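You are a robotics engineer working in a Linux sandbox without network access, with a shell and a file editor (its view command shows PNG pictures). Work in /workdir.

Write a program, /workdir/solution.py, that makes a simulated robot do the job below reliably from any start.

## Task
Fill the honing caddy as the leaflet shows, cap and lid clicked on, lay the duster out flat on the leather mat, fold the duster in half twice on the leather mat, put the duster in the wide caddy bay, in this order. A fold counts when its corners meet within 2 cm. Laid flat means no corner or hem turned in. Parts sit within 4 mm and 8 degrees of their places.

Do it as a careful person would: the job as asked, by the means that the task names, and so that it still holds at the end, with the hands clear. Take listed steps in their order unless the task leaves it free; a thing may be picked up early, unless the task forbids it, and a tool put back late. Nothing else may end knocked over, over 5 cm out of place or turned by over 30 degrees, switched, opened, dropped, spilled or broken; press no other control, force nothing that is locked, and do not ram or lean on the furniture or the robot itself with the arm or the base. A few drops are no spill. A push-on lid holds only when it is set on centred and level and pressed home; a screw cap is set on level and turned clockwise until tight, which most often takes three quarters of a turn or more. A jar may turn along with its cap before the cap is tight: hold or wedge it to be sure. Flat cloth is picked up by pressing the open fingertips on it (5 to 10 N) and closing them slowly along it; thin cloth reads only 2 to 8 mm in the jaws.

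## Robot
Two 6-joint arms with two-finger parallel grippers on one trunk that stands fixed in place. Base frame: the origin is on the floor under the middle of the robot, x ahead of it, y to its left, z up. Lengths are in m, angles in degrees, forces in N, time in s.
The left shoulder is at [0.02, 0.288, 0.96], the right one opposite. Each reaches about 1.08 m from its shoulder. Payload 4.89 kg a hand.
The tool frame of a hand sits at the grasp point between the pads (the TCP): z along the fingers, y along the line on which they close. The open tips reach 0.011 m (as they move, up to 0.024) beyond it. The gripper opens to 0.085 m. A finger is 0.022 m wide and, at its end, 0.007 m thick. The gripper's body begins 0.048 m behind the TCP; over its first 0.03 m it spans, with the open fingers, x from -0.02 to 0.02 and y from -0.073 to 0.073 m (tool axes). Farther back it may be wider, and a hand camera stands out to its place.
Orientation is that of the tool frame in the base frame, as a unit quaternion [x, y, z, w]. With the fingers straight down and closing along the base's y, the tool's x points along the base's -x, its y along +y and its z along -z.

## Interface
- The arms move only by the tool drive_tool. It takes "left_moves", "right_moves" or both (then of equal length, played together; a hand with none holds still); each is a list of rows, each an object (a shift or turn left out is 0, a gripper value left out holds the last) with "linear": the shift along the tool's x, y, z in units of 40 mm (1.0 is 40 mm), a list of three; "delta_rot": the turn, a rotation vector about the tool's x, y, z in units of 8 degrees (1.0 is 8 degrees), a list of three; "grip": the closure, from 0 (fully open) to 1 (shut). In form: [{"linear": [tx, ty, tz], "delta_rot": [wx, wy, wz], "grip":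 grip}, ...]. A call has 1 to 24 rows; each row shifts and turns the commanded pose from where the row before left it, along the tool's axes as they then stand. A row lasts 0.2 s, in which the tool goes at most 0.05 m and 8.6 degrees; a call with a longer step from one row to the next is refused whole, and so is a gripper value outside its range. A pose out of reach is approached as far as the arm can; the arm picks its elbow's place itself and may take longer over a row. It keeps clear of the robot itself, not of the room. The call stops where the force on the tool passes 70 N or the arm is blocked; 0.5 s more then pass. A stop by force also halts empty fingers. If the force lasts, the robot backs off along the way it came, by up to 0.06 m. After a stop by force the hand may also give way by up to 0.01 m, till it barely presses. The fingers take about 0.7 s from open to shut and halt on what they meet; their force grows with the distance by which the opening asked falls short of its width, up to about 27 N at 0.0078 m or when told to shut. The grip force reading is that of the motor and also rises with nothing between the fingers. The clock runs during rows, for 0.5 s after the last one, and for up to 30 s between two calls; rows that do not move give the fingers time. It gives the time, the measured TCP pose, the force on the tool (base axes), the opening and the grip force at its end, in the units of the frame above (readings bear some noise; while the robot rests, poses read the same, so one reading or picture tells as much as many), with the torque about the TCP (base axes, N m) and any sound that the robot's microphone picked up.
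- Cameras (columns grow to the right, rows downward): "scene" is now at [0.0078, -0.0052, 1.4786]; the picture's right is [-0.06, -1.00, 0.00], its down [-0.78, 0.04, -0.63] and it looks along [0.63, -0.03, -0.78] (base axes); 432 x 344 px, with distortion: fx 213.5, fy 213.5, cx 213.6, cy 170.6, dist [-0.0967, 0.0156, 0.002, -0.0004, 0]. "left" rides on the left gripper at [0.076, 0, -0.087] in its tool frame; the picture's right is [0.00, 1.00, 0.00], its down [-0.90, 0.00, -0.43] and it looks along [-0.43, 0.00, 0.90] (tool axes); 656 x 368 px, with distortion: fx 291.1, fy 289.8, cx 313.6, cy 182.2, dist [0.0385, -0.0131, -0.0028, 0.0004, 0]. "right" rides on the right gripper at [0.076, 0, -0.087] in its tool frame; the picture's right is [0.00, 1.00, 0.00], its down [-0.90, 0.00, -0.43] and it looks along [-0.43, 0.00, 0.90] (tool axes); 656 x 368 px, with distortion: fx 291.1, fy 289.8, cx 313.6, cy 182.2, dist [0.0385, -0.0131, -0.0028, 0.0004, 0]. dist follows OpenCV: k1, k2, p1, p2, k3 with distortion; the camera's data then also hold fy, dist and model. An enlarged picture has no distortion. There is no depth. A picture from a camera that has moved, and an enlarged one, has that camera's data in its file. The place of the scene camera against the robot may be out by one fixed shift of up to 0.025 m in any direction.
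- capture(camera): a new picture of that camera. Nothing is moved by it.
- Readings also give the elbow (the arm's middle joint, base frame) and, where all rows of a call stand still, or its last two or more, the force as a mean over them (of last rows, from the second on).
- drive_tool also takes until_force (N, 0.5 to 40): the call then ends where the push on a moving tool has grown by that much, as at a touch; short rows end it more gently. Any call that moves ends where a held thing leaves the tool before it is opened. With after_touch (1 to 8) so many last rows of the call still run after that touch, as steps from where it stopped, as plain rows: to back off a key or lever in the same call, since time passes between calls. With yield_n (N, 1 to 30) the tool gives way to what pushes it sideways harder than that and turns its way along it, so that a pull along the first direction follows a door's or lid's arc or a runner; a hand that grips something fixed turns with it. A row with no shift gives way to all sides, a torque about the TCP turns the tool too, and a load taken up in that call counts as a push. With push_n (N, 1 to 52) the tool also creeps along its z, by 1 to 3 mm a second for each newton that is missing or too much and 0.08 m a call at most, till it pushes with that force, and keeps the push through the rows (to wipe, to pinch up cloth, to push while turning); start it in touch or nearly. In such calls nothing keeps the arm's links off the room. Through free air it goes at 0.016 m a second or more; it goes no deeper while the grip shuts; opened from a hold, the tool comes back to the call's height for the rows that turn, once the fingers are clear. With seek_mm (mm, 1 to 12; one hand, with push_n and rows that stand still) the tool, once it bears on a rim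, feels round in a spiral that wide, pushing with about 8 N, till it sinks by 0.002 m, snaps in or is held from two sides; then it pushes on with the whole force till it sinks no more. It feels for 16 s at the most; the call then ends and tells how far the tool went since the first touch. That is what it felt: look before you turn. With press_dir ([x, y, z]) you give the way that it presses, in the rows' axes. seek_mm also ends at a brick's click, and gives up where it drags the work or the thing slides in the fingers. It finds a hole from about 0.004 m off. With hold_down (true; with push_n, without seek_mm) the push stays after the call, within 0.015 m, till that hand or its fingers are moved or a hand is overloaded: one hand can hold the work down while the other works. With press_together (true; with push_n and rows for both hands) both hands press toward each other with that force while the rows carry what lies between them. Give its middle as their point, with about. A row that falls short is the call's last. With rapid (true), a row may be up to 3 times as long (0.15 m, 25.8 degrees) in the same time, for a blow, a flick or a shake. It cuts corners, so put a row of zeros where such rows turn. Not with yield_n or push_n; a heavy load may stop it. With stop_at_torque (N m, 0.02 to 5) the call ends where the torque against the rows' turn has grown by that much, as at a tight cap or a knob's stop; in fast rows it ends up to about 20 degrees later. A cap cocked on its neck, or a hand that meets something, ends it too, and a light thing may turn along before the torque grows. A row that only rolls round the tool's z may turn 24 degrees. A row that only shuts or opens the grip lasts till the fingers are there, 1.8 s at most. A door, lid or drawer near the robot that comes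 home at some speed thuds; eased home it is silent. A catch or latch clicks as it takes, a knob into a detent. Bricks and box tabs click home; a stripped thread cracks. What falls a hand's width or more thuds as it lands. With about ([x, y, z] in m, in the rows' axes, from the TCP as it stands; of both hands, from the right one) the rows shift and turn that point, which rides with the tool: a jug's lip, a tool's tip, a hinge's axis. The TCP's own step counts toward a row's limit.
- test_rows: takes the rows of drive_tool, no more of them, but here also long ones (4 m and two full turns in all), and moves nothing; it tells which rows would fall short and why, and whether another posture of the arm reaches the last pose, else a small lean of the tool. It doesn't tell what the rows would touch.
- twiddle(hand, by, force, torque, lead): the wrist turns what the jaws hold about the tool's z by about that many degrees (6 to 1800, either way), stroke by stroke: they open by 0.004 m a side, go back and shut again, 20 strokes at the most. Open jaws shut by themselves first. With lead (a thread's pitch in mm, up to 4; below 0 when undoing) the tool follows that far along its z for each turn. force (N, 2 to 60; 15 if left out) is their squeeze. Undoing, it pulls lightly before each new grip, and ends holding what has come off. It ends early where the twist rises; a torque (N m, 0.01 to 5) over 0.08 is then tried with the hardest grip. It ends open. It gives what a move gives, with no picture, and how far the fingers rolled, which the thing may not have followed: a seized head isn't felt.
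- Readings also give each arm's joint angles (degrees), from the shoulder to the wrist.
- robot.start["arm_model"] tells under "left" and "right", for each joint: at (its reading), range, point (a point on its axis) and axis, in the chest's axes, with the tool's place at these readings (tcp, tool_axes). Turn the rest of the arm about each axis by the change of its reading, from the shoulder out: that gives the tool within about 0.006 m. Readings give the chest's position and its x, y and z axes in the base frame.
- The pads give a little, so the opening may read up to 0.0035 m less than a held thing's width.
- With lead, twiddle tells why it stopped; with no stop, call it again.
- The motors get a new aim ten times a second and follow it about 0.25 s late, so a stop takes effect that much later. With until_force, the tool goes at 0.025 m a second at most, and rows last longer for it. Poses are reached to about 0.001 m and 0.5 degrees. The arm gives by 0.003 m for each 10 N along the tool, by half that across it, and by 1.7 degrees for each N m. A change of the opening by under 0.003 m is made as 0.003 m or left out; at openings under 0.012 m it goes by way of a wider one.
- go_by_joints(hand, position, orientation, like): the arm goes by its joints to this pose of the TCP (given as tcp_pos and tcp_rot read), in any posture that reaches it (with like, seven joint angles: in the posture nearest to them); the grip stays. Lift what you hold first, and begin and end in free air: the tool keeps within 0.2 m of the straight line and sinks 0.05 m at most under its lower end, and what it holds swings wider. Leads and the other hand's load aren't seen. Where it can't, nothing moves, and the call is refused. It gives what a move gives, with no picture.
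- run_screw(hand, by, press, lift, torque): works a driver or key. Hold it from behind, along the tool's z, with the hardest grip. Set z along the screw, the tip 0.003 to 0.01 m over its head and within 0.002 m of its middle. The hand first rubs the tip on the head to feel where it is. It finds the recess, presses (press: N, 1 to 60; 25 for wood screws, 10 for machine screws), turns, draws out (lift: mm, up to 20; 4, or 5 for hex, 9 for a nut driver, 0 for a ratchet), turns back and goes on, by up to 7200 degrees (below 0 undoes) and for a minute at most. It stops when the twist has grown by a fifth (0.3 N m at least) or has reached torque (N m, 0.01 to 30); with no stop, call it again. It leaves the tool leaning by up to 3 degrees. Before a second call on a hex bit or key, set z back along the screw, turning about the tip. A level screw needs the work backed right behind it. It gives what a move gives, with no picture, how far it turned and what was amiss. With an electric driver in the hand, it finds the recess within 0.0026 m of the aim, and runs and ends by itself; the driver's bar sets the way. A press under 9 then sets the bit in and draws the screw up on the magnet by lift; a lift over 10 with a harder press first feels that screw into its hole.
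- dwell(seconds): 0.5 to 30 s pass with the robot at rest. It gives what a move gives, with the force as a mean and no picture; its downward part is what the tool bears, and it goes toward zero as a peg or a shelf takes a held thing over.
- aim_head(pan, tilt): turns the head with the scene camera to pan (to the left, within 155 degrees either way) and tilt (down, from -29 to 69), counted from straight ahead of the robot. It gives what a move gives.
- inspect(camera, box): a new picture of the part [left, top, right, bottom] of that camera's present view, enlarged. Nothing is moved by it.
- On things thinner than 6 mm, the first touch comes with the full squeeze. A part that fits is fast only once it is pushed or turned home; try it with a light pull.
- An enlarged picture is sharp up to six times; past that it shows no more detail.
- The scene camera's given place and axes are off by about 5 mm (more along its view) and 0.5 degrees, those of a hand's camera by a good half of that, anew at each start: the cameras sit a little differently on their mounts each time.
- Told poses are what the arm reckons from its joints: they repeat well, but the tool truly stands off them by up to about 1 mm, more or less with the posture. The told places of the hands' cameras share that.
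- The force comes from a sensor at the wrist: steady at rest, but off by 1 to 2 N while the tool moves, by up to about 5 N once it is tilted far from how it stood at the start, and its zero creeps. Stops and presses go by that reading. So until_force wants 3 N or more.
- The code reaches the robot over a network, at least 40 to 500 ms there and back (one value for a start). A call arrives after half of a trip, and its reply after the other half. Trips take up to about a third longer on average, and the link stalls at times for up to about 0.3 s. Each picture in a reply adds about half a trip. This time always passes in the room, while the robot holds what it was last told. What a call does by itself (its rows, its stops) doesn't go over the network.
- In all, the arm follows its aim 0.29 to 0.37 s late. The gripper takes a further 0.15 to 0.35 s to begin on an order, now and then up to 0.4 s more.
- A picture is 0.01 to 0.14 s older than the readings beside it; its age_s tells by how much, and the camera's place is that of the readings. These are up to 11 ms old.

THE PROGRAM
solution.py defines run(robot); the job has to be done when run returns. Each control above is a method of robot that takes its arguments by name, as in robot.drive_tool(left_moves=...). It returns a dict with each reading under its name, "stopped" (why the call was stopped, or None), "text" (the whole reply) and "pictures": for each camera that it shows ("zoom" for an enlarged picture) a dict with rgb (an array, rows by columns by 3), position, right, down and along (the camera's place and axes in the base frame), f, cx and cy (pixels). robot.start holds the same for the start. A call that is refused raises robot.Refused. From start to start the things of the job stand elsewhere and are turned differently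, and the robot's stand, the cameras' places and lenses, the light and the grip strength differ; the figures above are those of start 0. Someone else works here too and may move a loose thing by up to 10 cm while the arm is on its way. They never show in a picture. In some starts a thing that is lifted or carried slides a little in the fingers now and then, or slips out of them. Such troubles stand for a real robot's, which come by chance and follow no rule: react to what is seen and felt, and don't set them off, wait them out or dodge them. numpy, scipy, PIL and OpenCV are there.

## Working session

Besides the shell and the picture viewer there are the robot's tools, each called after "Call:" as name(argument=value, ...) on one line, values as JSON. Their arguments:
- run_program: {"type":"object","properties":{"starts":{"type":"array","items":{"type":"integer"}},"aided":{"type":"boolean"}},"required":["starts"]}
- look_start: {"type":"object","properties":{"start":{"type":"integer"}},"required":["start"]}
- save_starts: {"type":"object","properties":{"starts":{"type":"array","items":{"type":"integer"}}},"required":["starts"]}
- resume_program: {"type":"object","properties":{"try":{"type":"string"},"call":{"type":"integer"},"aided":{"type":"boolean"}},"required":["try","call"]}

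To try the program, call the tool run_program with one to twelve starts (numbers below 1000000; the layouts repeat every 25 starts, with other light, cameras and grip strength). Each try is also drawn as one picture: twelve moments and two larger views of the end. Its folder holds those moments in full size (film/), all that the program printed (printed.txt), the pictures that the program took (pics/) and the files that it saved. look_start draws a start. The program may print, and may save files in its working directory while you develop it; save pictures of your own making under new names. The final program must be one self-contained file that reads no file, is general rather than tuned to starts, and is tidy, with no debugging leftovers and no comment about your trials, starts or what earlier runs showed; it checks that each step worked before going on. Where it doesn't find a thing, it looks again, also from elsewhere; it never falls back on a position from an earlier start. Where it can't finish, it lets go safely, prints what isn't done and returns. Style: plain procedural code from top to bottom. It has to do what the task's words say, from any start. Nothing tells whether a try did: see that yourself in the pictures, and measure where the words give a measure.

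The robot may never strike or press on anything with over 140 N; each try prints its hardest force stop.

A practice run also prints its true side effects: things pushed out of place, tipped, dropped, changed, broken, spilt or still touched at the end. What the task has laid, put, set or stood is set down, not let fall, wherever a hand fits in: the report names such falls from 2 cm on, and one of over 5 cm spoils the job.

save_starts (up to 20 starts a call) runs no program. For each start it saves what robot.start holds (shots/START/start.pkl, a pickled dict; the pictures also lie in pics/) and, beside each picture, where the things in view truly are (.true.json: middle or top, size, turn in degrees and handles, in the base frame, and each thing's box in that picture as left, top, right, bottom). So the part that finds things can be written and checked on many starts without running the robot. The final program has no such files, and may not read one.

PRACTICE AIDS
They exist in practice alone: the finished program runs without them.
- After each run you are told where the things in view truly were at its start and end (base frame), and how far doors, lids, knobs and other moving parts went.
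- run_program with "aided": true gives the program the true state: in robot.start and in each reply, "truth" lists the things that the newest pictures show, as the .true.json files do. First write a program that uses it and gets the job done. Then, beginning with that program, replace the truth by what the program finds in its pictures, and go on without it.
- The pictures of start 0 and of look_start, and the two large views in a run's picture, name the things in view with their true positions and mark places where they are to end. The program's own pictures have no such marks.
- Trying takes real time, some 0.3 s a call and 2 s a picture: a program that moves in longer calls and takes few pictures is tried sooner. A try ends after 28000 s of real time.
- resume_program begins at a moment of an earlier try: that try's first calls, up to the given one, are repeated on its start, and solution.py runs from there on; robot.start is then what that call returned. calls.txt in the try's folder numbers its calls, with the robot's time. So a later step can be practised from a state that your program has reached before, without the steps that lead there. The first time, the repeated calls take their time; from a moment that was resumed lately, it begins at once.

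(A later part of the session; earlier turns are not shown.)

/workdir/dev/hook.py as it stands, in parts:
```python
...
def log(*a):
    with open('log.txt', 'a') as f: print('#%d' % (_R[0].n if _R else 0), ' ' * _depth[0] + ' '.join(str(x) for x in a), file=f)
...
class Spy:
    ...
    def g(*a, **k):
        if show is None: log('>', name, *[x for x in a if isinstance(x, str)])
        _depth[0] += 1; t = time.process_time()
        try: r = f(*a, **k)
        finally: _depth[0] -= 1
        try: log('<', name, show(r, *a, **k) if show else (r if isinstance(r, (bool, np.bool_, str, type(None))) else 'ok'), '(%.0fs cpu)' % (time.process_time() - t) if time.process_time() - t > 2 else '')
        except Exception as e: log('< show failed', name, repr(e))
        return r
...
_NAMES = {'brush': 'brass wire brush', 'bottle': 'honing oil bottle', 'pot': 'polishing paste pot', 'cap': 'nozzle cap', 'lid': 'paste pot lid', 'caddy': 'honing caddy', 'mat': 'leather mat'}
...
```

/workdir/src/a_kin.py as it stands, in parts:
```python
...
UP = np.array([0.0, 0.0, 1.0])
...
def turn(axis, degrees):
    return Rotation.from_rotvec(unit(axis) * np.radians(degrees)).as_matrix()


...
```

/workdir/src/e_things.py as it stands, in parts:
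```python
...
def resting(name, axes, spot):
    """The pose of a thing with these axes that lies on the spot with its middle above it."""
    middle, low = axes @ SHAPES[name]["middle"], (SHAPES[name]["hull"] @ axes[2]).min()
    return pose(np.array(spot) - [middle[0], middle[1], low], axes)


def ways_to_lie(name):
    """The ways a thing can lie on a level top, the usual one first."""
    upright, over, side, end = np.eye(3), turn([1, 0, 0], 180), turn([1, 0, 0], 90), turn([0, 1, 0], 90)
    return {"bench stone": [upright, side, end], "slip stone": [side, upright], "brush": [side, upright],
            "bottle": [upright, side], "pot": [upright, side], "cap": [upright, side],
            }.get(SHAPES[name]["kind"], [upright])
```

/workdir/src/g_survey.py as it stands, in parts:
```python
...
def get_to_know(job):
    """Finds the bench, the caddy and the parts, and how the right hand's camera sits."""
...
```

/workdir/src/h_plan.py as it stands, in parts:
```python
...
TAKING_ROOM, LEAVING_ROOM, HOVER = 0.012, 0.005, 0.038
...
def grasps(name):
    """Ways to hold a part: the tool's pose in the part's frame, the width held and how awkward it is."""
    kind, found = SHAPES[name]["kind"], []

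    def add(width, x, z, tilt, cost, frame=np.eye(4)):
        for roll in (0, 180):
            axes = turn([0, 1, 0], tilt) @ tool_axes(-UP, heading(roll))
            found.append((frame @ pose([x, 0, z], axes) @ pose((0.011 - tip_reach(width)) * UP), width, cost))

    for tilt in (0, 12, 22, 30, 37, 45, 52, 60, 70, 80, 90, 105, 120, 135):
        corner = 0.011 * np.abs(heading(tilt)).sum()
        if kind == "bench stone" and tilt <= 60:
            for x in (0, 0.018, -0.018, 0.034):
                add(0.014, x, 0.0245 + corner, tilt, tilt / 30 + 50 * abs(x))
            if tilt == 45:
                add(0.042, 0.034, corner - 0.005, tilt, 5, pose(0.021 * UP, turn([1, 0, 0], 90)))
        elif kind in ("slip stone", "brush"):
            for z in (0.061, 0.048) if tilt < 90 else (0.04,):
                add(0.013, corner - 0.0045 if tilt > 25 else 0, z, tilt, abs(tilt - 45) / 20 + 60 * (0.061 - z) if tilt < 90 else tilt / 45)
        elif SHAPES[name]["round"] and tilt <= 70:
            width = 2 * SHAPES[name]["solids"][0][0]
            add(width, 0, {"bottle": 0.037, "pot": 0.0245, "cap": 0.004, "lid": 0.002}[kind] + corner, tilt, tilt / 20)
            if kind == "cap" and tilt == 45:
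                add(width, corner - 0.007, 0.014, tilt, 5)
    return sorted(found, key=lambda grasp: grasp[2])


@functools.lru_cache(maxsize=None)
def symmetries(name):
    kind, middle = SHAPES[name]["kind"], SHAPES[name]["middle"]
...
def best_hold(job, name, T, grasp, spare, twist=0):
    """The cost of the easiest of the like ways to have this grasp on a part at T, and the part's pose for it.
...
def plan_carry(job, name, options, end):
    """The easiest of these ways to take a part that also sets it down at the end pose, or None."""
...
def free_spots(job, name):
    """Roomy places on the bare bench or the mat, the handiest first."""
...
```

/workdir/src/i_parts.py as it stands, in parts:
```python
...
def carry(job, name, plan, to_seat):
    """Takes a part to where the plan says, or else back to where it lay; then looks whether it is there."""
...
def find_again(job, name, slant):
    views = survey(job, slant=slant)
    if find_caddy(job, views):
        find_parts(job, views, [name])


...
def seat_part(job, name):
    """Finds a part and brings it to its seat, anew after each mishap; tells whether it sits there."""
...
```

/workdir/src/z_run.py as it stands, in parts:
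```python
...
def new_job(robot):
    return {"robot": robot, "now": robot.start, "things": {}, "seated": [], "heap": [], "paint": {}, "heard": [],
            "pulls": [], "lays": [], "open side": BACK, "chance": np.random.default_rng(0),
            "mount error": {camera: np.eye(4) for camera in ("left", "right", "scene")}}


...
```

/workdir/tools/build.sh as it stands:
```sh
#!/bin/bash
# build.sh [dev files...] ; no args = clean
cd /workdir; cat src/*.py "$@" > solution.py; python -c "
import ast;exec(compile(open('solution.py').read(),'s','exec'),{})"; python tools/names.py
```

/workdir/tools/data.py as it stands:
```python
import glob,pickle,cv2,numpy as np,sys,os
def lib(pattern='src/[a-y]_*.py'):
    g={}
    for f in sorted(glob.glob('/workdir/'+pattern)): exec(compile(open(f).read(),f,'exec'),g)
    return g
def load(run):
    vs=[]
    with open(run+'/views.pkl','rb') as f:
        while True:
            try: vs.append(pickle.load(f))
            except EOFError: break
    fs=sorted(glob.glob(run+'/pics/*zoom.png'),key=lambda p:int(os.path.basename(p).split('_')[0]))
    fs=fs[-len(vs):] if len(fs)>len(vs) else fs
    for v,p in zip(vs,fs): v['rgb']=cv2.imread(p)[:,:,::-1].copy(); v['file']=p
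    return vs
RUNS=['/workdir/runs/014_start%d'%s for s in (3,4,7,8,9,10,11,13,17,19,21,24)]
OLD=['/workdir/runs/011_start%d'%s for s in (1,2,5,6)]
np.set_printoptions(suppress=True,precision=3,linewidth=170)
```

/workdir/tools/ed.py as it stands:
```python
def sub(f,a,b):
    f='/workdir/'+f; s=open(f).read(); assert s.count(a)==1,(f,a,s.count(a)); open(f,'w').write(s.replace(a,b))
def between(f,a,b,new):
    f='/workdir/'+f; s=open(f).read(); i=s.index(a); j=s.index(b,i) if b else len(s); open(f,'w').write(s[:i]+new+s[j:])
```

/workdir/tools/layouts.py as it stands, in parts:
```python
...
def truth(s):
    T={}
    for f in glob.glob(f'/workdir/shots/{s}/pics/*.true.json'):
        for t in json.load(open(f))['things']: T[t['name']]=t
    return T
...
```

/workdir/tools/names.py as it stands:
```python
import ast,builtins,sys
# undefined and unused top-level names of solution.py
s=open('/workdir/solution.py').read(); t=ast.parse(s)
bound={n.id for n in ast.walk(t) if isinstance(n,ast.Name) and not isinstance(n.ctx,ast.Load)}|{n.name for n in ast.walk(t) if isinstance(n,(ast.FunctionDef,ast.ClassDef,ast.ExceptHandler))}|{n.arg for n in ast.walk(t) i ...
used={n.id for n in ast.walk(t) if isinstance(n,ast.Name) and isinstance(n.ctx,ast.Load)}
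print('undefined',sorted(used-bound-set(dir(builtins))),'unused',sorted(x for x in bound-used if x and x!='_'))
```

```bash
cd /workdir; python - <<'E'
exec(open('tools/ed.py').read())
sub('src/e_things.py','''            "bottle": [upright, side], "pot": [upright, side], "cap": [upright, side],
''','''            "bottle": [upright, side], "pot": [upright, side, over], "cap": [upright, side], "lid": [upright, side],
''')
sub('src/h_plan.py','''            if kind == "cap" and tilt == 45:
                add(width, corner - 0.007, 0.014, tilt, 5)
''','''            if kind == "cap" and tilt == 45:
                add(width, corner - 0.007, 0.014, tilt, 5)
            if kind in ("bottle", "pot") and tilt == 45:
                add(width, corner - 0.004, {"bottle": 0.054, "pot": 0.035}[kind], tilt, 9)
        elif kind in ("pot", "lid") and tilt == 135:
            add(width, 0, {"pot": 0.037, "lid": 0.011}[kind] - corner, tilt, 6)
''')
E
sed -i 's/for p in .*/for p in ((1.113,-.439),(1.12,-.447),(1.125,-.447),(1.132,-.447),(1.137,-.45),(1.142,-.45)):/' dev/t_313.py; OMP_NUM_THREADS=1 python dev/t_313.py; cat dev/full.py
```

```text
fine slip stone (1.113, -0.439) [(6.8, 45), (6.9, 37), (7.3, 45)] 0.2s
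     no bottle [(4.6, 45), (5.3, 45), (5.5, 37), (5.5, 52), (6.1, 52), (6.2, 37), (9.3, 60), (9.7, 60)] 0.2s
fine slip stone (1.12, -0.447) [(6.8, 45), (7.1, 52), (7.4, 45), (7.7, 52), (14.0, 45), (14.6, 45)] 0.2s
     no bottle [(5.0, 45), (5.8, 45), (6.0, 52), (6.6, 52)] 0.1s
fine slip stone (1.125, -0.447) [(7.3, 52), (7.9, 52), (9.0, 45), (13.1, 45), (13.7, 45)] 0.1s
     no bottle [(5.5, 45), (6.3, 45), (6.6, 52), (7.2, 52)] 0.1s
fine slip stone (1.132, -0.447) [(13.8, 45), (14.4, 45)] 0.2s
     no bottle [(11.9, 45), (12.6, 45)] 0.2s
fine slip stone (1.137, -0.45) [(15.8, 45)] 0.1s
     no bottle [(12.3, 45), (13.1, 45)] 0.2s
fine slip stone (1.142, -0.45) [] 0.1s
     no bottle [] 0.1s
pot (1.113, -0.439) [(6.8, 45), (6.9, 37), (7.3, 45)] 0.3s
     no bottle [(4.6, 45), (5.3, 45), (5.5, 37), (5.5, 52), (6.1, 52), (6.2, 37), (9.3, 60), (9.7, 60)] 0.2s
pot (1.12, -0.447) [(6.8, 45), (7.1, 52), (7.4, 45), (7.7, 52), (14.0, 45), (14.6, 45)] 0.2s
     no bottle [(5.0, 45), (5.8, 45), (6.0, 52), (6.6, 52)] 0.1s
pot (1.125, -0.447) [(7.3, 52), (7.9, 52), (9.0, 45), (13.1, 45), (13.7, 45)] 0.2s
     no bottle [(5.5, 45), (6.3, 45), (6.6, 52), (7.2, 52)] 0.1s
pot (1.132, -0.447) [(13.8, 45), (14.4, 45)] 0.1s
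     no bottle [(11.9, 45), (12.6, 45)] 0.1s
pot (1.137, -0.45) [(15.8, 45)] 0.1s
     no bottle [(12.3, 45), (13.1, 45)] 0.1s
pot (1.142, -0.45) [] 0.1s
     no bottle [] 0.1s

_fill = fill_caddy
def fill_caddy(job):
    r = _CADDY and _fill(job); log('CADDY', r, 'real', round(time.time() - _t0)); return True
_CAP = 2500; _CADDY = True
_flatten = STAGES[0][1]
def flatten(job, cloth):
    global TIME_ALLOWED
    if time.time() - _t0 > _CAP: TIME_ALLOWED = 0; return log('CAP')
    _flatten(job, cloth)
STAGES[0] = (STAGES[0][0], flatten, *STAGES[0][2:])
_note = note
def note(job, reply):
    _note(job, reply)
    if sys._getframe(1).f_code.co_name == 'roll_up': jaws(job, sys._getframe(1).f_locals['hand']); state(job, 'roll')
    return reply
_trail = trail
def trail(job, paths, step=.02):
    by = sys._getframe(1).f_code.co_name
    if by != 'stow': return _trail(job, paths, step)
    for tag, part in (('held', slice(0, 7)), ('near', slice(7, None))):
        jaws(job, 'right'); look(job, 'scene', box_corners(tcp(job, 'right')[:3, 3] + [-.03, .03, -.03], (.1, .1, 0))); state(job, tag)
        if not _trail(job, {'right': paths['right'][part]}, step): return False
    return True
after('plan_stow', lambda p, *a: log('VAR lean', p and (len(p), round(float(np.tan(np.arccos(-p[-1][2, 2]))), 2))))
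traced('stroke'); after('short_ply', lambda r, *a: log('LAG', round(1000 * r[0])))
```

```bash
cd /workdir; cat > dev/x1.py <<'E'

def experiment(robot):
    job = new_job(robot); get_to_know(job)
    over, side = turn([1, 0, 0], 180), turn([1, 0, 0], 90)
    for name in ('lid', 'pot'):
        for axes in (side, over):
            if name not in job['things']: find_again(job, name, .2)
            if name not in job['things']: log('LOST', name); break
            T = job['things'][name]
            options = [(c + g[2], g, h, g[1] + TAKING_ROOM) for g in grasps(name) for c, h in [best_hold(job, name, T, g, TAKING_ROOM)] if c < np.inf]
            plans = [p for spot in free_spots(job, name)[:2] for yaw in range(0, 360, 30 if axes is side else 360) for p in [plan_carry(job, name, options, resting(name, turn(UP, yaw) @ axes, spot))] if p]
            if not plans: log('NO PLAN', name); break
            carry(job, name, min(plans, key=lambda p: p['cost']), False)
            log('FLIP', name, name in job['things'], robot.truth[_NAMES[name]].get('tilt'))
    job['things'].pop('pot', None)
    for name in ('pot', 'lid'):
        print(name, seat_part(job, name))
E
tools/build.sh dev/hook.py dev/x1.py
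```

```text
undefined [] unused ['__getattr__', '__init__', 'experiment', 'see']
```

Call:
run_program(starts=[304,300,307,311], aided=true)

```text
start 304: the program ran to its end; ended at 229 s after 117 calls; force stops 0; side effects: none; picture: runs/066_start304/film.png
truly, at the start (base frame, m): honing caddy middle [0.825, -0.261, 0.755], turned -42.0 degrees; coarse bench stone middle [0.746, -0.381, 0.761], turned -38.0 degrees; coarse slip stone middle [0.807, -0.495, 0.746], turned -135.0 degrees; medium bench stone middle [0.622, -0.268, 0.761], turned -38.0 degrees; medium slip stone middle [0.707, -0.426, 0.746], turned 0.0 degrees; fine bench stone middle [1.006, -0.477, 0.761], turned -74.0 degrees; fine slip stone middle [0.564, -0.292, 0.746], turned -135.0 degrees; brass wire brush middle [0.905, -0.528, 0.746], turned -145.0 degrees; honing oil bottle middle [1.024, -0.37, 0.79], turned -45.0 degrees; polishing paste pot middle [1.096, -0.403, 0.764], turned -76.0 degrees; nozzle cap middle [0.583, -0.111, 0.754], turned -167.0 degrees; paste pot lid middle [0.495, -0.175, 0.746], turned -115.0 degrees; duster middle [0.407, -0.077, 0.755], its own corners [[0.514, -0.102, 0.752], [0.467, -0.132, 0.746], [0.295, -0.036, 0.741], [0.454, 0.014, 0.741]], 39% lying open; leather mat top [0.651, 0.092, 0.743], turned -45.0 degrees; wide caddy bay top [0.771, -0.211, 0.748], turned -42.0 degrees
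truly, at the end (base frame, m): honing caddy middle [0.825, -0.261, 0.755], turned -42.0 degrees; coarse bench stone middle [0.746, -0.381, 0.761], turned -38.0 degrees; medium bench stone middle [0.622, -0.268, 0.761], turned -38.0 degrees; medium slip stone middle [0.707, -0.426, 0.746], turned 0.0 degrees; fine bench stone middle [1.006, -0.477, 0.761], turned -74.0 degrees; fine slip stone middle [0.564, -0.292, 0.746], turned -135.0 degrees; brass wire brush middle [0.905, -0.528, 0.746], turned -145.0 degrees; honing oil bottle middle [1.024, -0.37, 0.79], turned -45.0 degrees; polishing paste pot middle [0.969, -0.296, 0.772], turned -84.0 degrees; nozzle cap middle [0.583, -0.111, 0.754], turned -167.0 degrees; paste pot lid middle [0.969, -0.296, 0.795], turned -65.0 degrees; duster middle [0.407, -0.077, 0.755], its own corners [[0.514, -0.102, 0.752], [0.467, -0.132, 0.746], [0.295, -0.036, 0.741], [0.454, 0.014, 0.741]], 39% lying open; leather mat top [0.651, 0.092, 0.743], turned -45.0 degrees; wide caddy bay top [0.771, -0.211, 0.748], turned -42.0 degrees; honing caddy leaflet middle [1.039, -0.132, 0.873], turned -45.0 degrees; cracked tile middle [1.089, -0.58, 0.75], turned -45.0 degrees
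pot True
lid True
calls 117 real 399 cpu 36

start 300: the program ran to its end; ended at 673 s after 338 calls; force stops 0; side effects: none; picture: runs/066_start300/film.png
truly, at the start (base frame, m): honing caddy middle [0.845, -0.231, 0.755], turned -42.0 degrees; coarse bench stone middle [0.736, -0.326, 0.761], turned -47.0 degrees; coarse slip stone middle [0.796, -0.433, 0.746], turned 0.0 degrees; medium bench stone middle [0.613, -0.2, 0.761], turned -38.0 degrees; medium slip stone middle [0.698, -0.377, 0.746], turned -135.0 degrees; fine bench stone middle [0.939, -0.603, 0.761], turned -161.0 degrees; fine slip stone middle [0.623, -0.312, 0.746], turned -135.0 degrees; brass wire brush middle [0.87, -0.542, 0.746], turned -129.0 degrees; honing oil bottle middle [1.028, -0.412, 0.79], turned 98.0 degrees; polishing paste pot middle [1.102, -0.459, 0.764], turned 71.0 degrees; nozzle cap middle [0.577, -0.114, 0.754], turned -62.0 degrees; paste pot lid middle [0.487, -0.163, 0.746], turned 53.0 degrees; duster middle [0.421, -0.048, 0.754], its own corners [[0.529, -0.089, 0.749], [0.482, -0.117, 0.744], [0.306, -0.001, 0.741], [0.477, 0.046, 0.741]], 41% lying open; leather mat top [0.651, 0.092, 0.743], turned -45.0 degrees; wide caddy bay top [0.79, -0.182, 0.748], turned -42.0 degrees
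truly, at the end (base frame, m): honing caddy middle [0.845, -0.231, 0.755], turned -42.0 degrees; coarse bench stone middle [0.736, -0.326, 0.761], turned -47.0 degrees; coarse slip stone middle [0.796, -0.433, 0.746], turned 0.0 degrees; medium bench stone middle [0.613, -0.2, 0.761], turned -38.0 degrees; medium slip stone middle [0.698, -0.377, 0.746], turned -135.0 degrees; fine bench stone middle [0.939, -0.603, 0.761], turned -161.0 degrees; fine slip stone middle [0.623, -0.312, 0.746], turned -135.0 degrees; brass wire brush middle [0.87, -0.542, 0.746], turned -129.0 degrees; honing oil bottle middle [1.028, -0.412, 0.79], turned 98.0 degrees; polishing paste pot middle [0.99, -0.266, 0.772], turned 100.0 degrees; nozzle cap middle [0.577, -0.114, 0.754], turned -62.0 degrees; paste pot lid middle [0.571, -0.266, 0.746], turned -6.0 degrees; duster middle [0.421, -0.048, 0.754], its own corners [[0.529, -0.089, 0.749], [0.482, -0.117, 0.744], [0.306, -0.001, 0.741], [0.477, 0.046, 0.741]], 41% lying open; leather mat top [0.651, 0.092, 0.743], turned -45.0 degrees; wide caddy bay top [0.79, -0.182, 0.748], turned -42.0 degrees
pot True
lid False
calls 338 real 1194 cpu 70

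start 307: the program ran to its end; ended at 185 s after 106 calls; force stops 0; side effects: none; picture: runs/066_start307/film.png
truly, at the start (base frame, m): honing caddy middle [0.82, -0.248, 0.755], turned -45.0 degrees; coarse bench stone middle [0.715, -0.364, 0.761], turned 139.0 degrees; coarse slip stone middle [0.827, -0.453, 0.746], turned 0.0 degrees; medium bench stone middle [0.625, -0.253, 0.761], turned -45.0 degrees; medium slip stone middle [0.675, -0.413, 0.746], turned 0.0 degrees; fine bench stone middle [1.03, -0.47, 0.761], turned -110.0 degrees; fine slip stone middle [0.581, -0.275, 0.746], turned -135.0 degrees; brass wire brush middle [0.964, -0.428, 0.746], turned -114.0 degrees; honing oil bottle middle [0.928, -0.566, 0.79], turned 1.0 degrees; polishing paste pot middle [1.078, -0.358, 0.764], turned 71.0 degrees; nozzle cap middle [0.489, -0.133, 0.754], turned 66.0 degrees; paste pot lid middle [0.564, -0.153, 0.746], turned -6.0 degrees; duster middle [0.391, -0.041, 0.755], its own corners [[0.502, -0.069, 0.749], [0.451, -0.095, 0.743], [0.271, -0.013, 0.741], [0.428, 0.066, 0.741]], 42% lying open; leather mat top [0.651, 0.092, 0.743], turned -45.0 degrees; wide caddy bay top [0.768, -0.196, 0.748], turned -45.0 degrees
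truly, at the end (base frame, m): honing caddy middle [0.82, -0.248, 0.755], turned -45.0 degrees; coarse bench stone middle [0.715, -0.364, 0.761], turned 139.0 degrees; coarse slip stone middle [0.827, -0.453, 0.746], turned 0.0 degrees; medium bench stone middle [0.625, -0.253, 0.761], turned -45.0 degrees; medium slip stone middle [0.675, -0.413, 0.746], turned 0.0 degrees; fine bench stone middle [1.03, -0.47, 0.761], turned -110.0 degrees; fine slip stone middle [0.581, -0.275, 0.746], turned -135.0 degrees; brass wire brush middle [0.964, -0.428, 0.746], turned -114.0 degrees; honing oil bottle middle [0.928, -0.566, 0.79], turned 1.0 degrees; polishing paste pot middle [0.484, -0.237, 0.762], turned -96.0 degrees; nozzle cap middle [0.489, -0.133, 0.754], turned 66.0 degrees; paste pot lid middle [0.583, -0.114, 0.746], turned -147.0 degrees; duster middle [0.391, -0.041, 0.755], its own corners [[0.502, -0.069, 0.749], [0.451, -0.095, 0.743], [0.271, -0.013, 0.741], [0.428, 0.066, 0.741]], 42% lying open; leather mat top [0.651, 0.092, 0.743], turned -45.0 degrees; wide caddy bay top [0.768, -0.196, 0.748], turned -45.0 degrees; yoke wing nut middle [1.167, -0.658, 0.886], turned -45.0 degrees
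pot False
                ~~~~~~~~~^^^^^^^^^^^
  File "solution.py", line 2111, in g
    try: r = f(*a, **k)
             ~^^^^^^^^^
  File "solution.py", line 1308, in seat_part
    plan, to_seat = plan_step(job, name)
                    ~~~~~~~~~^^^^^^^^^^^
  File "solution.py", line 2111, in g
    try: r = f(*a, **k)
             ~^^^^^^^^^
  File "solution.py", line 1077, in plan_step
    options, seat = takings(job, name, job["things"][name]), seat_of(job, name)
                                                             ~~~~~~~^^^^^^^^^^^
  File "solution.py", line 1065, in seat_of
    return job["things"][holder] @ pose(np.array(place) / 1000)
           ~~~~~~~~~~~~~^^^^^^^^
KeyError: 'pot'

calls 106 real 327 cpu 57

start 311: the program ran to its end; ended at 578 s after 329 calls; force stops 0; side effects: none; picture: runs/066_start311/film.png
truly, at the start (base frame, m): honing caddy middle [0.821, -0.231, 0.755], turned -49.0 degrees; coarse bench stone middle [0.493, -0.235, 0.761], turned -40.0 degrees; coarse slip stone middle [0.815, -0.481, 0.746], turned -135.0 degrees; medium bench stone middle [0.658, -0.284, 0.761], turned -31.0 degrees; medium slip stone middle [0.701, -0.416, 0.746], turned -135.0 degrees; fine bench stone middle [0.748, -0.381, 0.761], turned -60.0 degrees; fine slip stone middle [0.608, -0.299, 0.746], turned 0.0 degrees; brass wire brush middle [0.898, -0.546, 0.746], turned -152.0 degrees; honing oil bottle middle [0.984, -0.411, 0.79], turned 106.0 degrees; polishing paste pot middle [1.078, -0.456, 0.764], turned 125.0 degrees; nozzle cap middle [0.617, -0.135, 0.754], turned -137.0 degrees; paste pot lid middle [0.533, -0.185, 0.746], turned 18.0 degrees; duster middle [0.415, -0.044, 0.756], its own corners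 [[0.51, -0.093, 0.754], [0.453, -0.107, 0.746], [0.275, -0.004, 0.742], [0.494, 0.047, 0.744]], 44% lying open; leather mat top [0.651, 0.092, 0.743], turned -45.0 degrees; wide caddy bay top [0.772, -0.176, 0.748], turned -49.0 degrees
truly, at the end (base frame, m): honing caddy middle [0.811, -0.215, 0.755], turned -45.0 degrees; coarse bench stone middle [0.493, -0.235, 0.761], turned -40.0 degrees; coarse slip stone middle [0.815, -0.481, 0.746], turned -135.0 degrees; medium bench stone middle [0.658, -0.284, 0.761], turned -31.0 degrees; medium slip stone middle [0.701, -0.416, 0.746], turned -135.0 degrees; fine bench stone middle [0.748, -0.381, 0.761], turned -60.0 degrees; fine slip stone middle [0.608, -0.299, 0.746], turned 0.0 degrees; brass wire brush middle [0.898, -0.546, 0.746], turned -152.0 degrees; honing oil bottle middle [0.984, -0.411, 0.79], turned 106.0 degrees; polishing paste pot middle [0.626, 0.004, 0.765], turned 115.0 degrees; nozzle cap middle [0.617, -0.135, 0.754], turned -137.0 degrees; paste pot lid middle [0.651, -0.046, 0.749], turned -103.0 degrees; duster middle [0.415, -0.044, 0.756], its own corners [[0.51, -0.093, 0.754], [0.453, -0.107, 0.746], [0.275, -0.004, 0.742], [0.494, 0.047, 0.744]], 44% lying open; leather mat top [0.651, 0.092, 0.743], turned -45.0 degrees; wide caddy bay top [0.759, -0.163, 0.748], turned -45.0 degrees; honing caddy leaflet middle [1.027, -0.101, 0.873], turned -44.0 degrees
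pot True
lid False
calls 329 real 1040 cpu 66
```

```bash
cd /workdir; for s in 304 307; do echo == $s; grep -v '^#[0-9]* *\. ' runs/066_start$s/log.txt | grep -v 'caddy_by_dots\|survey\|find_caddy' | cut -c1-150 | sed -n 6,70p; done
```

```text
== 304
#17  < find_parts missing [] (8s cpu)
#17 < get_to_know True (10s cpu)
#17 > take lid
#23 < take ok 
#24 !! travel failed right [ 492.6 -201.8  807.3]
#26 > set_down
#27 < set_down None 
#30 FLIP lid False 0
#39 < find_parts missing [] 
#39 NO PLAN lid
#39 > take pot
#45 < take ok 
#46 > set_down
#47 < set_down None 
#51 fit lie_there pot [3.7 2.3 1.2] [-0.1 -0.3 -0.4] match 0.97 seen 1.84
#51 FLIP pot True 90
#51 > take pot
#57 < take ok 
#58 > set_down
#59 < set_down None 
#63 fit lie_there pot [-0.1  0.8  0.7] [-0.   0.  -0.1] match 0.89 seen 1.12
#63 FLIP pot True 180
#63 > seat_part pot
#72  < find_parts missing [] (4s cpu)
#72  < plan_step False cost 7.3 45/b47/r15 -> 45/b98/r67 (4s cpu)
#72  > take pot
#78  < take ok 
#79  > set_down
#80  < set_down None 
#84  fit lie_there pot [-1.6  2.4 -1. ] [-0.2 -0.3 -0.3] match 0.87 seen 1.28
#84  < plan_step True cost 2.4 68/b49/r19 -> 22/b56/r1 
#84  > take pot
#90  < take ok 
#92   fit held_as_seen pot [-0.1  0.  -0.3] [-0.  -0.1  0. ] match 0.97 seen 1.34
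#92   fit held_as_seen pot [-0.   0.  -0.3] [-0.  -0.4  0. ] match 0.93 seen 1.34
#92  < held_as_seen [0. 0. 0.] [0. 0. 0.]TRUE off [ 1.  -0.3 -1.1] tilt 1 
#92  > insert pot
#96  < insert True 
#100  fit lie_there pot [0.4 0.4 1.5] [-0.  -0.6 -0.6] match 0.88 seen 1.42
#100 < seat_part True (10s cpu)
#100 > seat_part lid
#100  < plan_step True cost 1.7 12/b125/r66 -> 12/b43/r-3 
#100  > take lid
#106  < take ok 
#108   fit held_as_seen lid [-0.3  0.3 -0.5] [0. 0. 0.] match 1.00 seen 0.67
#108   fit held_as_seen lid [ 0.3  0.2 -1. ] [ 0.  -0.7 -0. ] match 1.00 seen 0.67
#108  < held_as_seen [0. 0. 0.] [0. 0. 0.]TRUE off [ 0.9  0.6 -1.6] tilt 1 
#108  > press_on lid
#113  < press_on True 
#117  fit lie_there lid [ 1.2  0.2 -0.3] [ 0.2 -0.1 -0.2] match 1.00 seen 1.00
#117 < seat_part True 
== 307
#17  < find_parts missing [] (8s cpu)
#17 < get_to_know True (11s cpu)
#17 > take lid
#23 < take ok 
#24 > set_down
#25 < set_down None 
#29 fit lie_there lid [-0.7 -1.3  0.6] [-0.  0. -0.] match 0.05 seen 1.00
#29 FLIP lid False 180
#38 < find_parts missing [] (2s cpu)
#38 NO PLAN lid
#38 > take pot
#44 < take ok 
#45 > set_down
#46 < set_down None 
#50 fit lie_there pot [ 1.4 -3.  -0.1] [-0.1  0.   0.1] match 0.85 seen 1.84
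#50 FLIP pot True 90
#50 > take pot
#52 < take None 
#52 FLIP pot False 90
#52 > seat_part pot
#61  < find_parts missing ['pot'] (4s cpu)
#70  < find_parts missing ['pot'] (4s cpu)
#79  < find_parts missing ['pot'] (4s cpu)
#88  < find_parts missing ['pot'] (4s cpu)
#97  < find_parts missing ['pot'] (4s cpu)
#106  < find_parts missing ['pot'] (4s cpu)
#106 < seat_part False (30s cpu)
#106 > seat_part lid
#106 Traceback (most recent call last):
  File "solution.py", line 2146, in run
    try: (globals().get('experiment') or _run)(robot)
         ~~~~~~~~~~~~~~~~~~~~~~~~~~~~~~~~~~~~~^^^^^^^
  File "solution.py", line 2165, in experiment
    print(name, seat_part(job, name))
                ~~~~~~~~~^^^^^^^^^^^
  File "solution.py", line 2111, in g
    try: r = f(*a, **k)
             ~^^^^^^^^^
  File "solution.py", line 1308, in seat_part
    plan, to_seat = plan_step(job, name)
                    ~~~~~~~~~^^^^^^^^^^^
  File "solution.py", line 2111, in g
    try: r = f(*a, **k)
             ~^^^^^^^^^
  File "solution.py", line 1077, in plan_step
    options, seat = takings(job, name, job["things"][name]), seat_of(job, name)
                                                             ~~~~~~~^^^^^^^^^^^
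  File "solution.py", line 1065, in seat_of
    return job["things"][holder] @ pose(np.array(place) / 1000)
           ~~~~~~~~~~~~~^^^^^^^^
KeyError: 'pot'
```

```bash
cd /workdir; for s in 300 311; do echo == $s; grep  'FLIP\|plan_step\|press_on\|insert\|left the tool\|thud\|snap\|seat_part\|NO PLAN\|LOST' runs/066_start$s/log.txt | grep -v '> press\|> insert' | cut -c1-190 | head -32; done; cat tools/pic.py
```

```text
== 300
#29 FLIP lid False 180
#38 NO PLAN lid
#50 FLIP pot True 90
#62 FLIP pot True 180
#62 > seat_part pot
#71  < plan_step False cost 7.3 45/b103/r46 -> 45/b86/r59 (4s cpu)
#82  < plan_step False cost 7.3 45/b103/r46 -> 45/b86/r59 (4s cpu)
#94  < plan_step True cost 2.5 68/b74/r-59 -> 22/b48/r-17 
#106  < insert True 
#110 < seat_part True (20s cpu)
#110 > seat_part lid
#110  < plan_step True cost 1.8 22/b140/r1 -> 22/b48/r-1 
#122  < press_on False 
#131  < press_on False 
#147  < plan_step True cost 1.8 22/b140/r-1 -> 22/b48/r-1 
#159  < press_on False 
#168  < press_on False 
#184  < plan_step True cost 1.8 22/b140/r1 -> 22/b48/r-1 
#196  < press_on False 
#203  < press_on False 
#219  < plan_step True cost 1.8 22/b139/r2 -> 22/b48/r-1 
#235  < plan_step True cost 1.8 22/b132/r-17 -> 22/b48/r-1 
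#248  < press_on False 
#257  < press_on False 
#273  < plan_step True cost 1.8 22/b133/r-16 -> 22/b48/r-1 
#285  < press_on False 
#294  < press_on False 
#310  < plan_step True cost 1.8 22/b133/r-15 -> 22/b48/r-1 
#324  < press_on False 
#331  < press_on False 
#338 < seat_part False (27s cpu)
== 311
#29 FLIP lid False 180
#38 NO PLAN lid
#50 FLIP pot True 90
#62 FLIP pot True 180
#62 > seat_part pot
#71  < plan_step False cost 7.3 45/b77/r-1 -> 45/b141/r-18 (5s cpu)
#83  < plan_step True cost 2.9 54/b65/r2 -> 37/b70/r-1 
#93  < insert True 
#97 < seat_part True (13s cpu)
#97 > seat_part lid
#97  < plan_step True cost 1.3 12/b99/r-1 -> 12/b45/r-1 
#109  < press_on False 
#118  < press_on False 
#134  < plan_step True cost 1.3 12/b99/r0 -> 12/b45/r-1 
#147  < press_on False 
#156  < press_on False 
#173  < plan_step True cost 1.6 12/b89/r59 -> 12/b45/r1 
#185  < press_on False 
#194  < press_on False 
#210  < plan_step True cost 1.5 12/b93/r42 -> 12/b45/r1 
#223  < press_on False 
#231  < press_on False 
#247  < plan_step True cost 1.5 12/b94/r36 -> 12/b46/r1 
#261  < press_on False 
#270  < press_on False 
#286  < plan_step True cost 1.5 12/b94/r34 -> 12/b45/r1 
#300  < press_on False 
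#307  < press_on False 
#323  < plan_step True cost 1.5 12/b97/r5 -> 12/b45/r1 
#329 < seat_part False (27s cpu)
import sys; sys.path.insert(0,'/workdir/tools')
from data import *
# pic.py cols height run sel... ; sel = call number or name of the calling function
os.system("rm -f /workdir/pics/m1.png"); ims=[]; c,H=int(sys.argv[1]),int(sys.argv[2]); W=H*16//9+2
for a in sys.argv[3:]:
    if a[0]=='0' and '_' in a or 'start' in a: vs=load('/workdir/runs/'+a); run=a; continue
    for v in vs:
        if str(v['n']) in a.split(',') or set(a.split(','))&set(v['by']) or a=='all':
            im=v['rgb'][:,:,::-1]; im=cv2.resize(im,(int(im.shape[1]*H/im.shape[0]),H),interpolation=cv2.INTER_AREA); im=np.pad(im,((0,0),(0,W-im.shape[1]),(0,0)))
            cv2.putText(im,'%s #%d'%(run[4:],v['n']),(3,13),0,.45,(255,255,255),1); ims.append(im)
while len(ims)%c: ims.append(0*ims[0])
cv2.imwrite('/workdir/pics/m1.png',np.vstack([np.hstack(ims[k:k+c]) for k in range(0,len(ims),c)]))
```

```bash
cd /workdir; python tools/pic.py 3 280 066_start307 29,50,52,55,57 066_start300 112,149 066_start311 99 066_start304 102; sed -n '/^#50 FLIP/,/^#55/p' runs/066_start307/log.txt | cut -c1-200; grep -A4 '^#23 < take' runs/066_start311/log.txt | cut -c1-200; cat tools/data.py | head -30
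```

```text
#50 FLIP pot True 90
#50 > take pot
#51  . 102.1 {'rapid': True} r13 [ 530.5 -201.4  829. ] F[ 3.5 -1.  -0.1] g56.0/0.1 
#52 < take None 
#52 FLIP pot False 90
#52 > seat_part pot
#52  > survey
#53   . 103.7 {} r2 [ 530.3 -201.4  889.8] F[ 3.4 -0.8  0.3] g56.0/0.0 
#54   . 106.1 {'rapid': True} r8 [ 495.2  -63.8 1141.2] F[-0.5 -0.7  0.9] g84.8/0.1 
#56   . 108.0 {'rapid': True} r5 [ 651.6 -219.8 1139.9] F[-0.1 -0.4  0.1] g84.8/0.0 
#58   . 110.0 {'rapid': True} r5 [ 814. -382. 1140.] F[ 0.3 -0.1  1.5] g84.8/0.1 
#60   . 111.9 {'rapid': True} r5 [ 885.8 -533.6 1122. ] F[0.3 0.  0.9] g84.8/0.1 
#61  < survey ok 
#61  > find_caddy
#61   < caddy_by_dots 2 dots [-1.2 -0.3  0. ] [0.  0.  0.1] 
#61   < caddy_by_dots 0 dots [0. 0. 0.] [0. 0. 0.] 
#61   < caddy_by_dots 4 dots [-0.4  0.2  0. ] [0.  0.  0.1] 
#61   < caddy_by_dots 0 dots [0. 0. 0.] [0. 0. 0.] 
#61   < caddy_by_dots 5 dots [-0.   0.4  0. ] [0.  0.  0.2] 
#61   < caddy_by_dots 0 dots [0. 0. 0.] [0. 0. 0.] 
#61   < caddy_by_dots 4 dots [-0.2  0.4  0. ] [0.  0.  0.1] 
#61   < caddy_by_dots 0 dots [0. 0. 0.] [0. 0. 0.] 
#61  < find_caddy True 
#61  < find_parts missing ['pot'] (4s cpu)
#61  > survey
#62   . 118.2 {} r1 [ 885.9 -533.4 1122.2] F[ 0.4 -0.2  1. ] g84.8/0.1 
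#63   . 121.0 {'rapid': True} r10 [ 448.6 -111.9 1124. ] F[ 0.5 -0.8  0.6] g84.8/0.1 
#65   . 122.9 {'rapid': True} r5 [ 603.  -268.9 1126.5] F[ 0.1 -0.3  0.5] g84.8/0.1 
#67   . 124.8 {'rapid': True} r5 [ 763.7 -431.2 1126.5] F[ 0.  -0.3  0. ] g84.8/0.1 
#69   . 126.7 {'rapid': True} r5 [ 883.4 -586.6 1116.8] F[0.9 0.  1. ] g84.8/0.0 
#70  < survey ok 
#70  > find_caddy
#70   < caddy_by_dots 0 dots [0. 0. 0.] [0. 0. 0.] 
#70   < caddy_by_dots 2 dots [-1.1 -0.2  0. ] [ 0.  0. -0.] 
#70   < caddy_by_dots 0 dots [0. 0. 0.] [0. 0. 0.] 
#70   < caddy_by_dots 5 dots [-0.8 -0.   0. ] [ 0.   0.  -0.1] 
#70   < caddy_by_dots 0 dots [0. 0. 0.] [0. 0. 0.] 
#70   < caddy_by_dots 6 dots [-0.1  0.2  0. ] [ 0.   0.  -0.1] 
#70   < caddy_by_dots 0 dots [0. 0. 0.] [0. 0. 0.] 
#70   < caddy_by_dots 5 dots [-0.3  0.1  0. ] [0. 0. 0.] 
#70  < find_caddy True 
#70  < find_parts missing ['pot'] (4s cpu)
#70  > survey
#71   . 132.5 {} r1 [ 883.5 -586.5 1116.8] F[1.  0.1 1.3] g84.8/0.0 
#72   . 135.5 {'rapid': True} r11 [ 551.1   -8.5 1141. ] F[-1.1 -0.1  1.5] g84.8/0.0 
#74   . 137.4 {'rapid': True} r5 [ 706.1 -165.7 1141.3] F[-1.3  0.3  1.3] g84.8/0.0 
#76   . 139.4 {'rapid': True} r5 [ 771.9 -338.5 1135.5] F[-0.5 -0.1  1.2] g84.8/0.1 
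#78   . 141.3 {'rapid': True} r5 [ 884.3 -479.9 1120. ] F[ 0.3 -0.3  1.9] g84.8/0.0 
#79  < survey ok 
#79  > find_caddy
#79   < caddy_by_dots 1 dots [-0.9  0.5  0. ] [0. 0. 0.] 
#79   < caddy_by_dots 0 dots [0. 0. 0.] [0. 0. 0.] 
#79   < caddy_by_dots 6 dots [-0.1  0.8  0. ] [ 0.  0. -0.] 
#79   < caddy_by_dots 0 dots [0. 0. 0.] [0. 0. 0.] 
#79   < caddy_by_dots 6 dots [0.3 0.5 0. ] [0. 0. 0.] 
#79   < caddy_by_dots 0 dots [0. 0. 0.] [0. 0. 0.] 
#79   < caddy_by_dots 4 dots [0.1 0.5 0. ] [0. 0. 0.] 
#79   < caddy_by_dots 0 dots [0. 0. 0.] [0. 0. 0.] 
#79  < find_caddy True 
#79  < find_parts missing ['pot'] (4s cpu)
#79  > survey
#80   . 147.5 {} r1 [ 884.2 -479.6 1120. ] F[ 0.2 -0.2  2.2] g84.8/0.1 
#81   . 150.2 {'rapid': True} r10 [ 494.4  -64.9 1140.1] F[ 0.1 -0.1  0.9] g84.8/0.2 
#83   . 152.2 {'rapid': True} r5 [ 651.5 -220.4 1139.7] F[-0.1 -0.3  0.8] g84.8/0.1 
#85   . 154.1 {'rapid': True} r5 [ 813.5 -382.3 1140.9] F[-0.3 -0.2  0.4] g84.8/0.1 
#87   . 156.1 {'rapid': True} r5 [ 885.6 -533.8 1122.1] F[0.5 0.2 1.8] g84.8/0.0 
#88  < survey ok 
#88  > find_caddy
#88   < caddy_by_dots 2 dots [-1.2 -0.   0. ] [ 0.   0.  -0.1] 
#88   < caddy_by_dots 0 dots [0. 0. 0.] [0. 0. 0.] 
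#88   < caddy_by_dots 4 dots [-0.4  0.1  0. ] [0.  0.  0.1] 
#88   < caddy_by_dots 0 dots [0. 0. 0.] [0. 0. 0.] 
#88   < caddy_by_dots 6 dots [-0.2  0.3  0. ] [0.  0.  0.1] 
#88   < caddy_by_dots 0 dots [0. 0. 0.] [0. 0. 0.] 
#88   < caddy_by_dots 4 dots [-0.1  0.7  0. ] [0.  0.  0.2] 
#88   < caddy_by_dots 0 dots [0. 0. 0.] [0. 0. 0.] 
#88  < find_caddy True 
#88  < find_parts missing ['pot'] (4s cpu)
#88  > survey
#89   . 162.2 {} r1 [ 885.6 -533.6 1122. ] F[0.1 0.5 1.4] g84.8/0.1 
#90   . 165.0 {'rapid': True} r10 [ 446.6 -113.5 1125.2] F[0.2 0.  0.5] g84.8/0.0 
#92   . 166.9 {'rapid': True} r5 [ 601.8 -268.9 1126.9] F[ 0.4 -0.1 -0.4] g84.8/0.1 
#94   . 168.9 {'rapid': True} r5 [ 764.3 -431.5 1126.3] F[ 0.8  0.  -0.2] g84.8/0.1 
#96   . 170.8 {'rapid': True} r5 [ 883.9 -586.4 1116.5] F[ 0.8 -0.1  1.4] g84.8/0.0 
#97  < survey ok 
#97  > find_caddy
#97   < caddy_by_dots 1 dots [-0.6 -0.5  0. ] [0. 0. 0.] 
#97   < caddy_by_dots 0 dots [0. 0. 0.] [0. 0. 0.] 
#97   < caddy_by_dots 4 dots [-0.7  0.1  0. ] [ 0.   0.  -0.1] 
#97   < caddy_by_dots 0 dots [0. 0. 0.] [0. 0. 0.] 
#97   < caddy_by_dots 6 dots [-0.3  0.   0. ] [ 0.   0.  -0.1] 
#97   < caddy_by_dots 0 dots [0. 0. 0.] [0. 0. 0.] 
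#97   < caddy_by_dots 5 dots [-0.3  0.1  0. ] [ 0.  0. -0.] 
#97   < caddy_by_dots 0 dots [0. 0. 0.] [0. 0. 0.] 
#97  < find_caddy True 
#97  < find_parts missing ['pot'] (4s cpu)
#97  > survey
#98   . 176.5 {} r1 [ 883.9 -586.3 1116.6] F[ 0.7 -0.4  1. ] g84.8/0.0 
#99   . 179.5 {'rapid': True} r11 [ 549.3   -9.9 1142.1] F[-0.7 -0.6  1. ] g84.8/0.0 
#101   . 181.4 {'rapid': True} r5 [ 706.5 -165.2 1141.3] F[-1.1 -0.1  1.3] g84.8/0.0 
#103   . 183.3 {'rapid': True} r5 [ 772.  -338.5 1134.1] F[-0.3  0.   1.3] g84.8/0.0 
#105   . 185.2 {'rapid': True} r5 [ 883.1 -480.1 1119.9] F[ 0.8 -0.1  1.8] g84.8/0.0 
#106  < survey ok 
#106  > find_caddy
#106   < caddy_by_dots 1 dots [-0.5  0.2  0. ] [0. 0. 0.] 
#106   < caddy_by_dots 0 dots [0. 0. 0.] [0. 0. 0.] 
#106   < caddy_by_dots 5 dots [-0.2  0.7  0. ] [0. 0. 0.] 
#106   < caddy_by_dots 0 dots [0. 0. 0.] [0. 0. 0.] 
#106   < caddy_by_dots 6 dots [0.1 0.5 0. ] [0.  0.  0.1] 
#106   < caddy_by_dots 0 dots [0. 0. 0.] [0. 0. 0.] 
#106   < caddy_by_dots 4 dots [-0.1  0.5  0. ] [0. 0. 0.] 
#106   < caddy_by_dots 0 dots [0. 0. 0.] [0. 0. 0.] 
#106  < find_caddy True 
#106  < find_parts missing ['pot'] (4s cpu)
#106 < seat_part False (30s cpu)
#106 > seat_part lid
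#106 Traceback (most recent call last):
  File "solution.py", line 2146, in run
    try: (globals().get('experiment') or _run)(robot)
         ~~~~~~~~~~~~~~~~~~~~~~~~~~~~~~~~~~~~~^^^^^^^
  File "solution.py", line 2165, in experiment
    print(name, seat_part(job, name))
                ~~~~~~~~~^^^^^^^^^^^
  File "solution.py", line 2111, in g
    try: r = f(*a, **k)
             ~^^^^^^^^^
  File "solution.py", line 1308, in seat_part
    plan, to_seat = plan_step(job, name)
                    ~~~~~~~~~^^^^^^^^^^^
  File "solution.py", line 2111, in g
    try: r = f(*a, **k)
             ~^^^^^^^^^
  File "solution.py", line 1077, in plan_step
    options, seat = takings(job, name, job["things"][name]), seat_of(job, name)
                                                             ~~~~~~~^^^^^^^^^^^
  File "solution.py", line 1065, in seat_of
    return job["things"][holder] @ pose(np.array(place) / 1000)
           ~~~~~~~~~~~~~^^^^^^^^
KeyError: 'pot'

#23 < take ok 
#24 . 51.4 {} r20 [613.4  -5.8 808.4] F[-1.8  1.6  0.5] g46.1/24.9 
#24 > set_down
#25  . 54.4 {'until_force': 3} r24 [613.2  -6.1 769.9] F[-1.3  1.3 -0.2] g43.6/24.8 !! stopped in row 12 (right hand): touch
#25 < set_down None 
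import glob,pickle,cv2,numpy as np,sys,os
def lib(pattern='src/[a-y]_*.py'):
    g={}
    for f in sorted(glob.glob('/workdir/'+pattern)): exec(compile(open(f).read(),f,'exec'),g)
    return g
def load(run):
    vs=[]
    with open(run+'/views.pkl','rb') as f:
        while True:
            try: vs.append(pickle.load(f))
            except EOFError: break
    fs=sorted(glob.glob(run+'/pics/*zoom.png'),key=lambda p:int(os.path.basename(p).split('_')[0]))
    fs=fs[-len(vs):] if len(fs)>len(vs) else fs
    for v,p in zip(vs,fs): v['rgb']=cv2.imread(p)[:,:,::-1].copy(); v['file']=p
    return vs
RUNS=['/workdir/runs/014_start%d'%s for s in (3,4,7,8,9,10,11,13,17,19,21,24)]
OLD=['/workdir/runs/011_start%d'%s for s in (1,2,5,6)]
np.set_printoptions(suppress=True,precision=3,linewidth=170)
```

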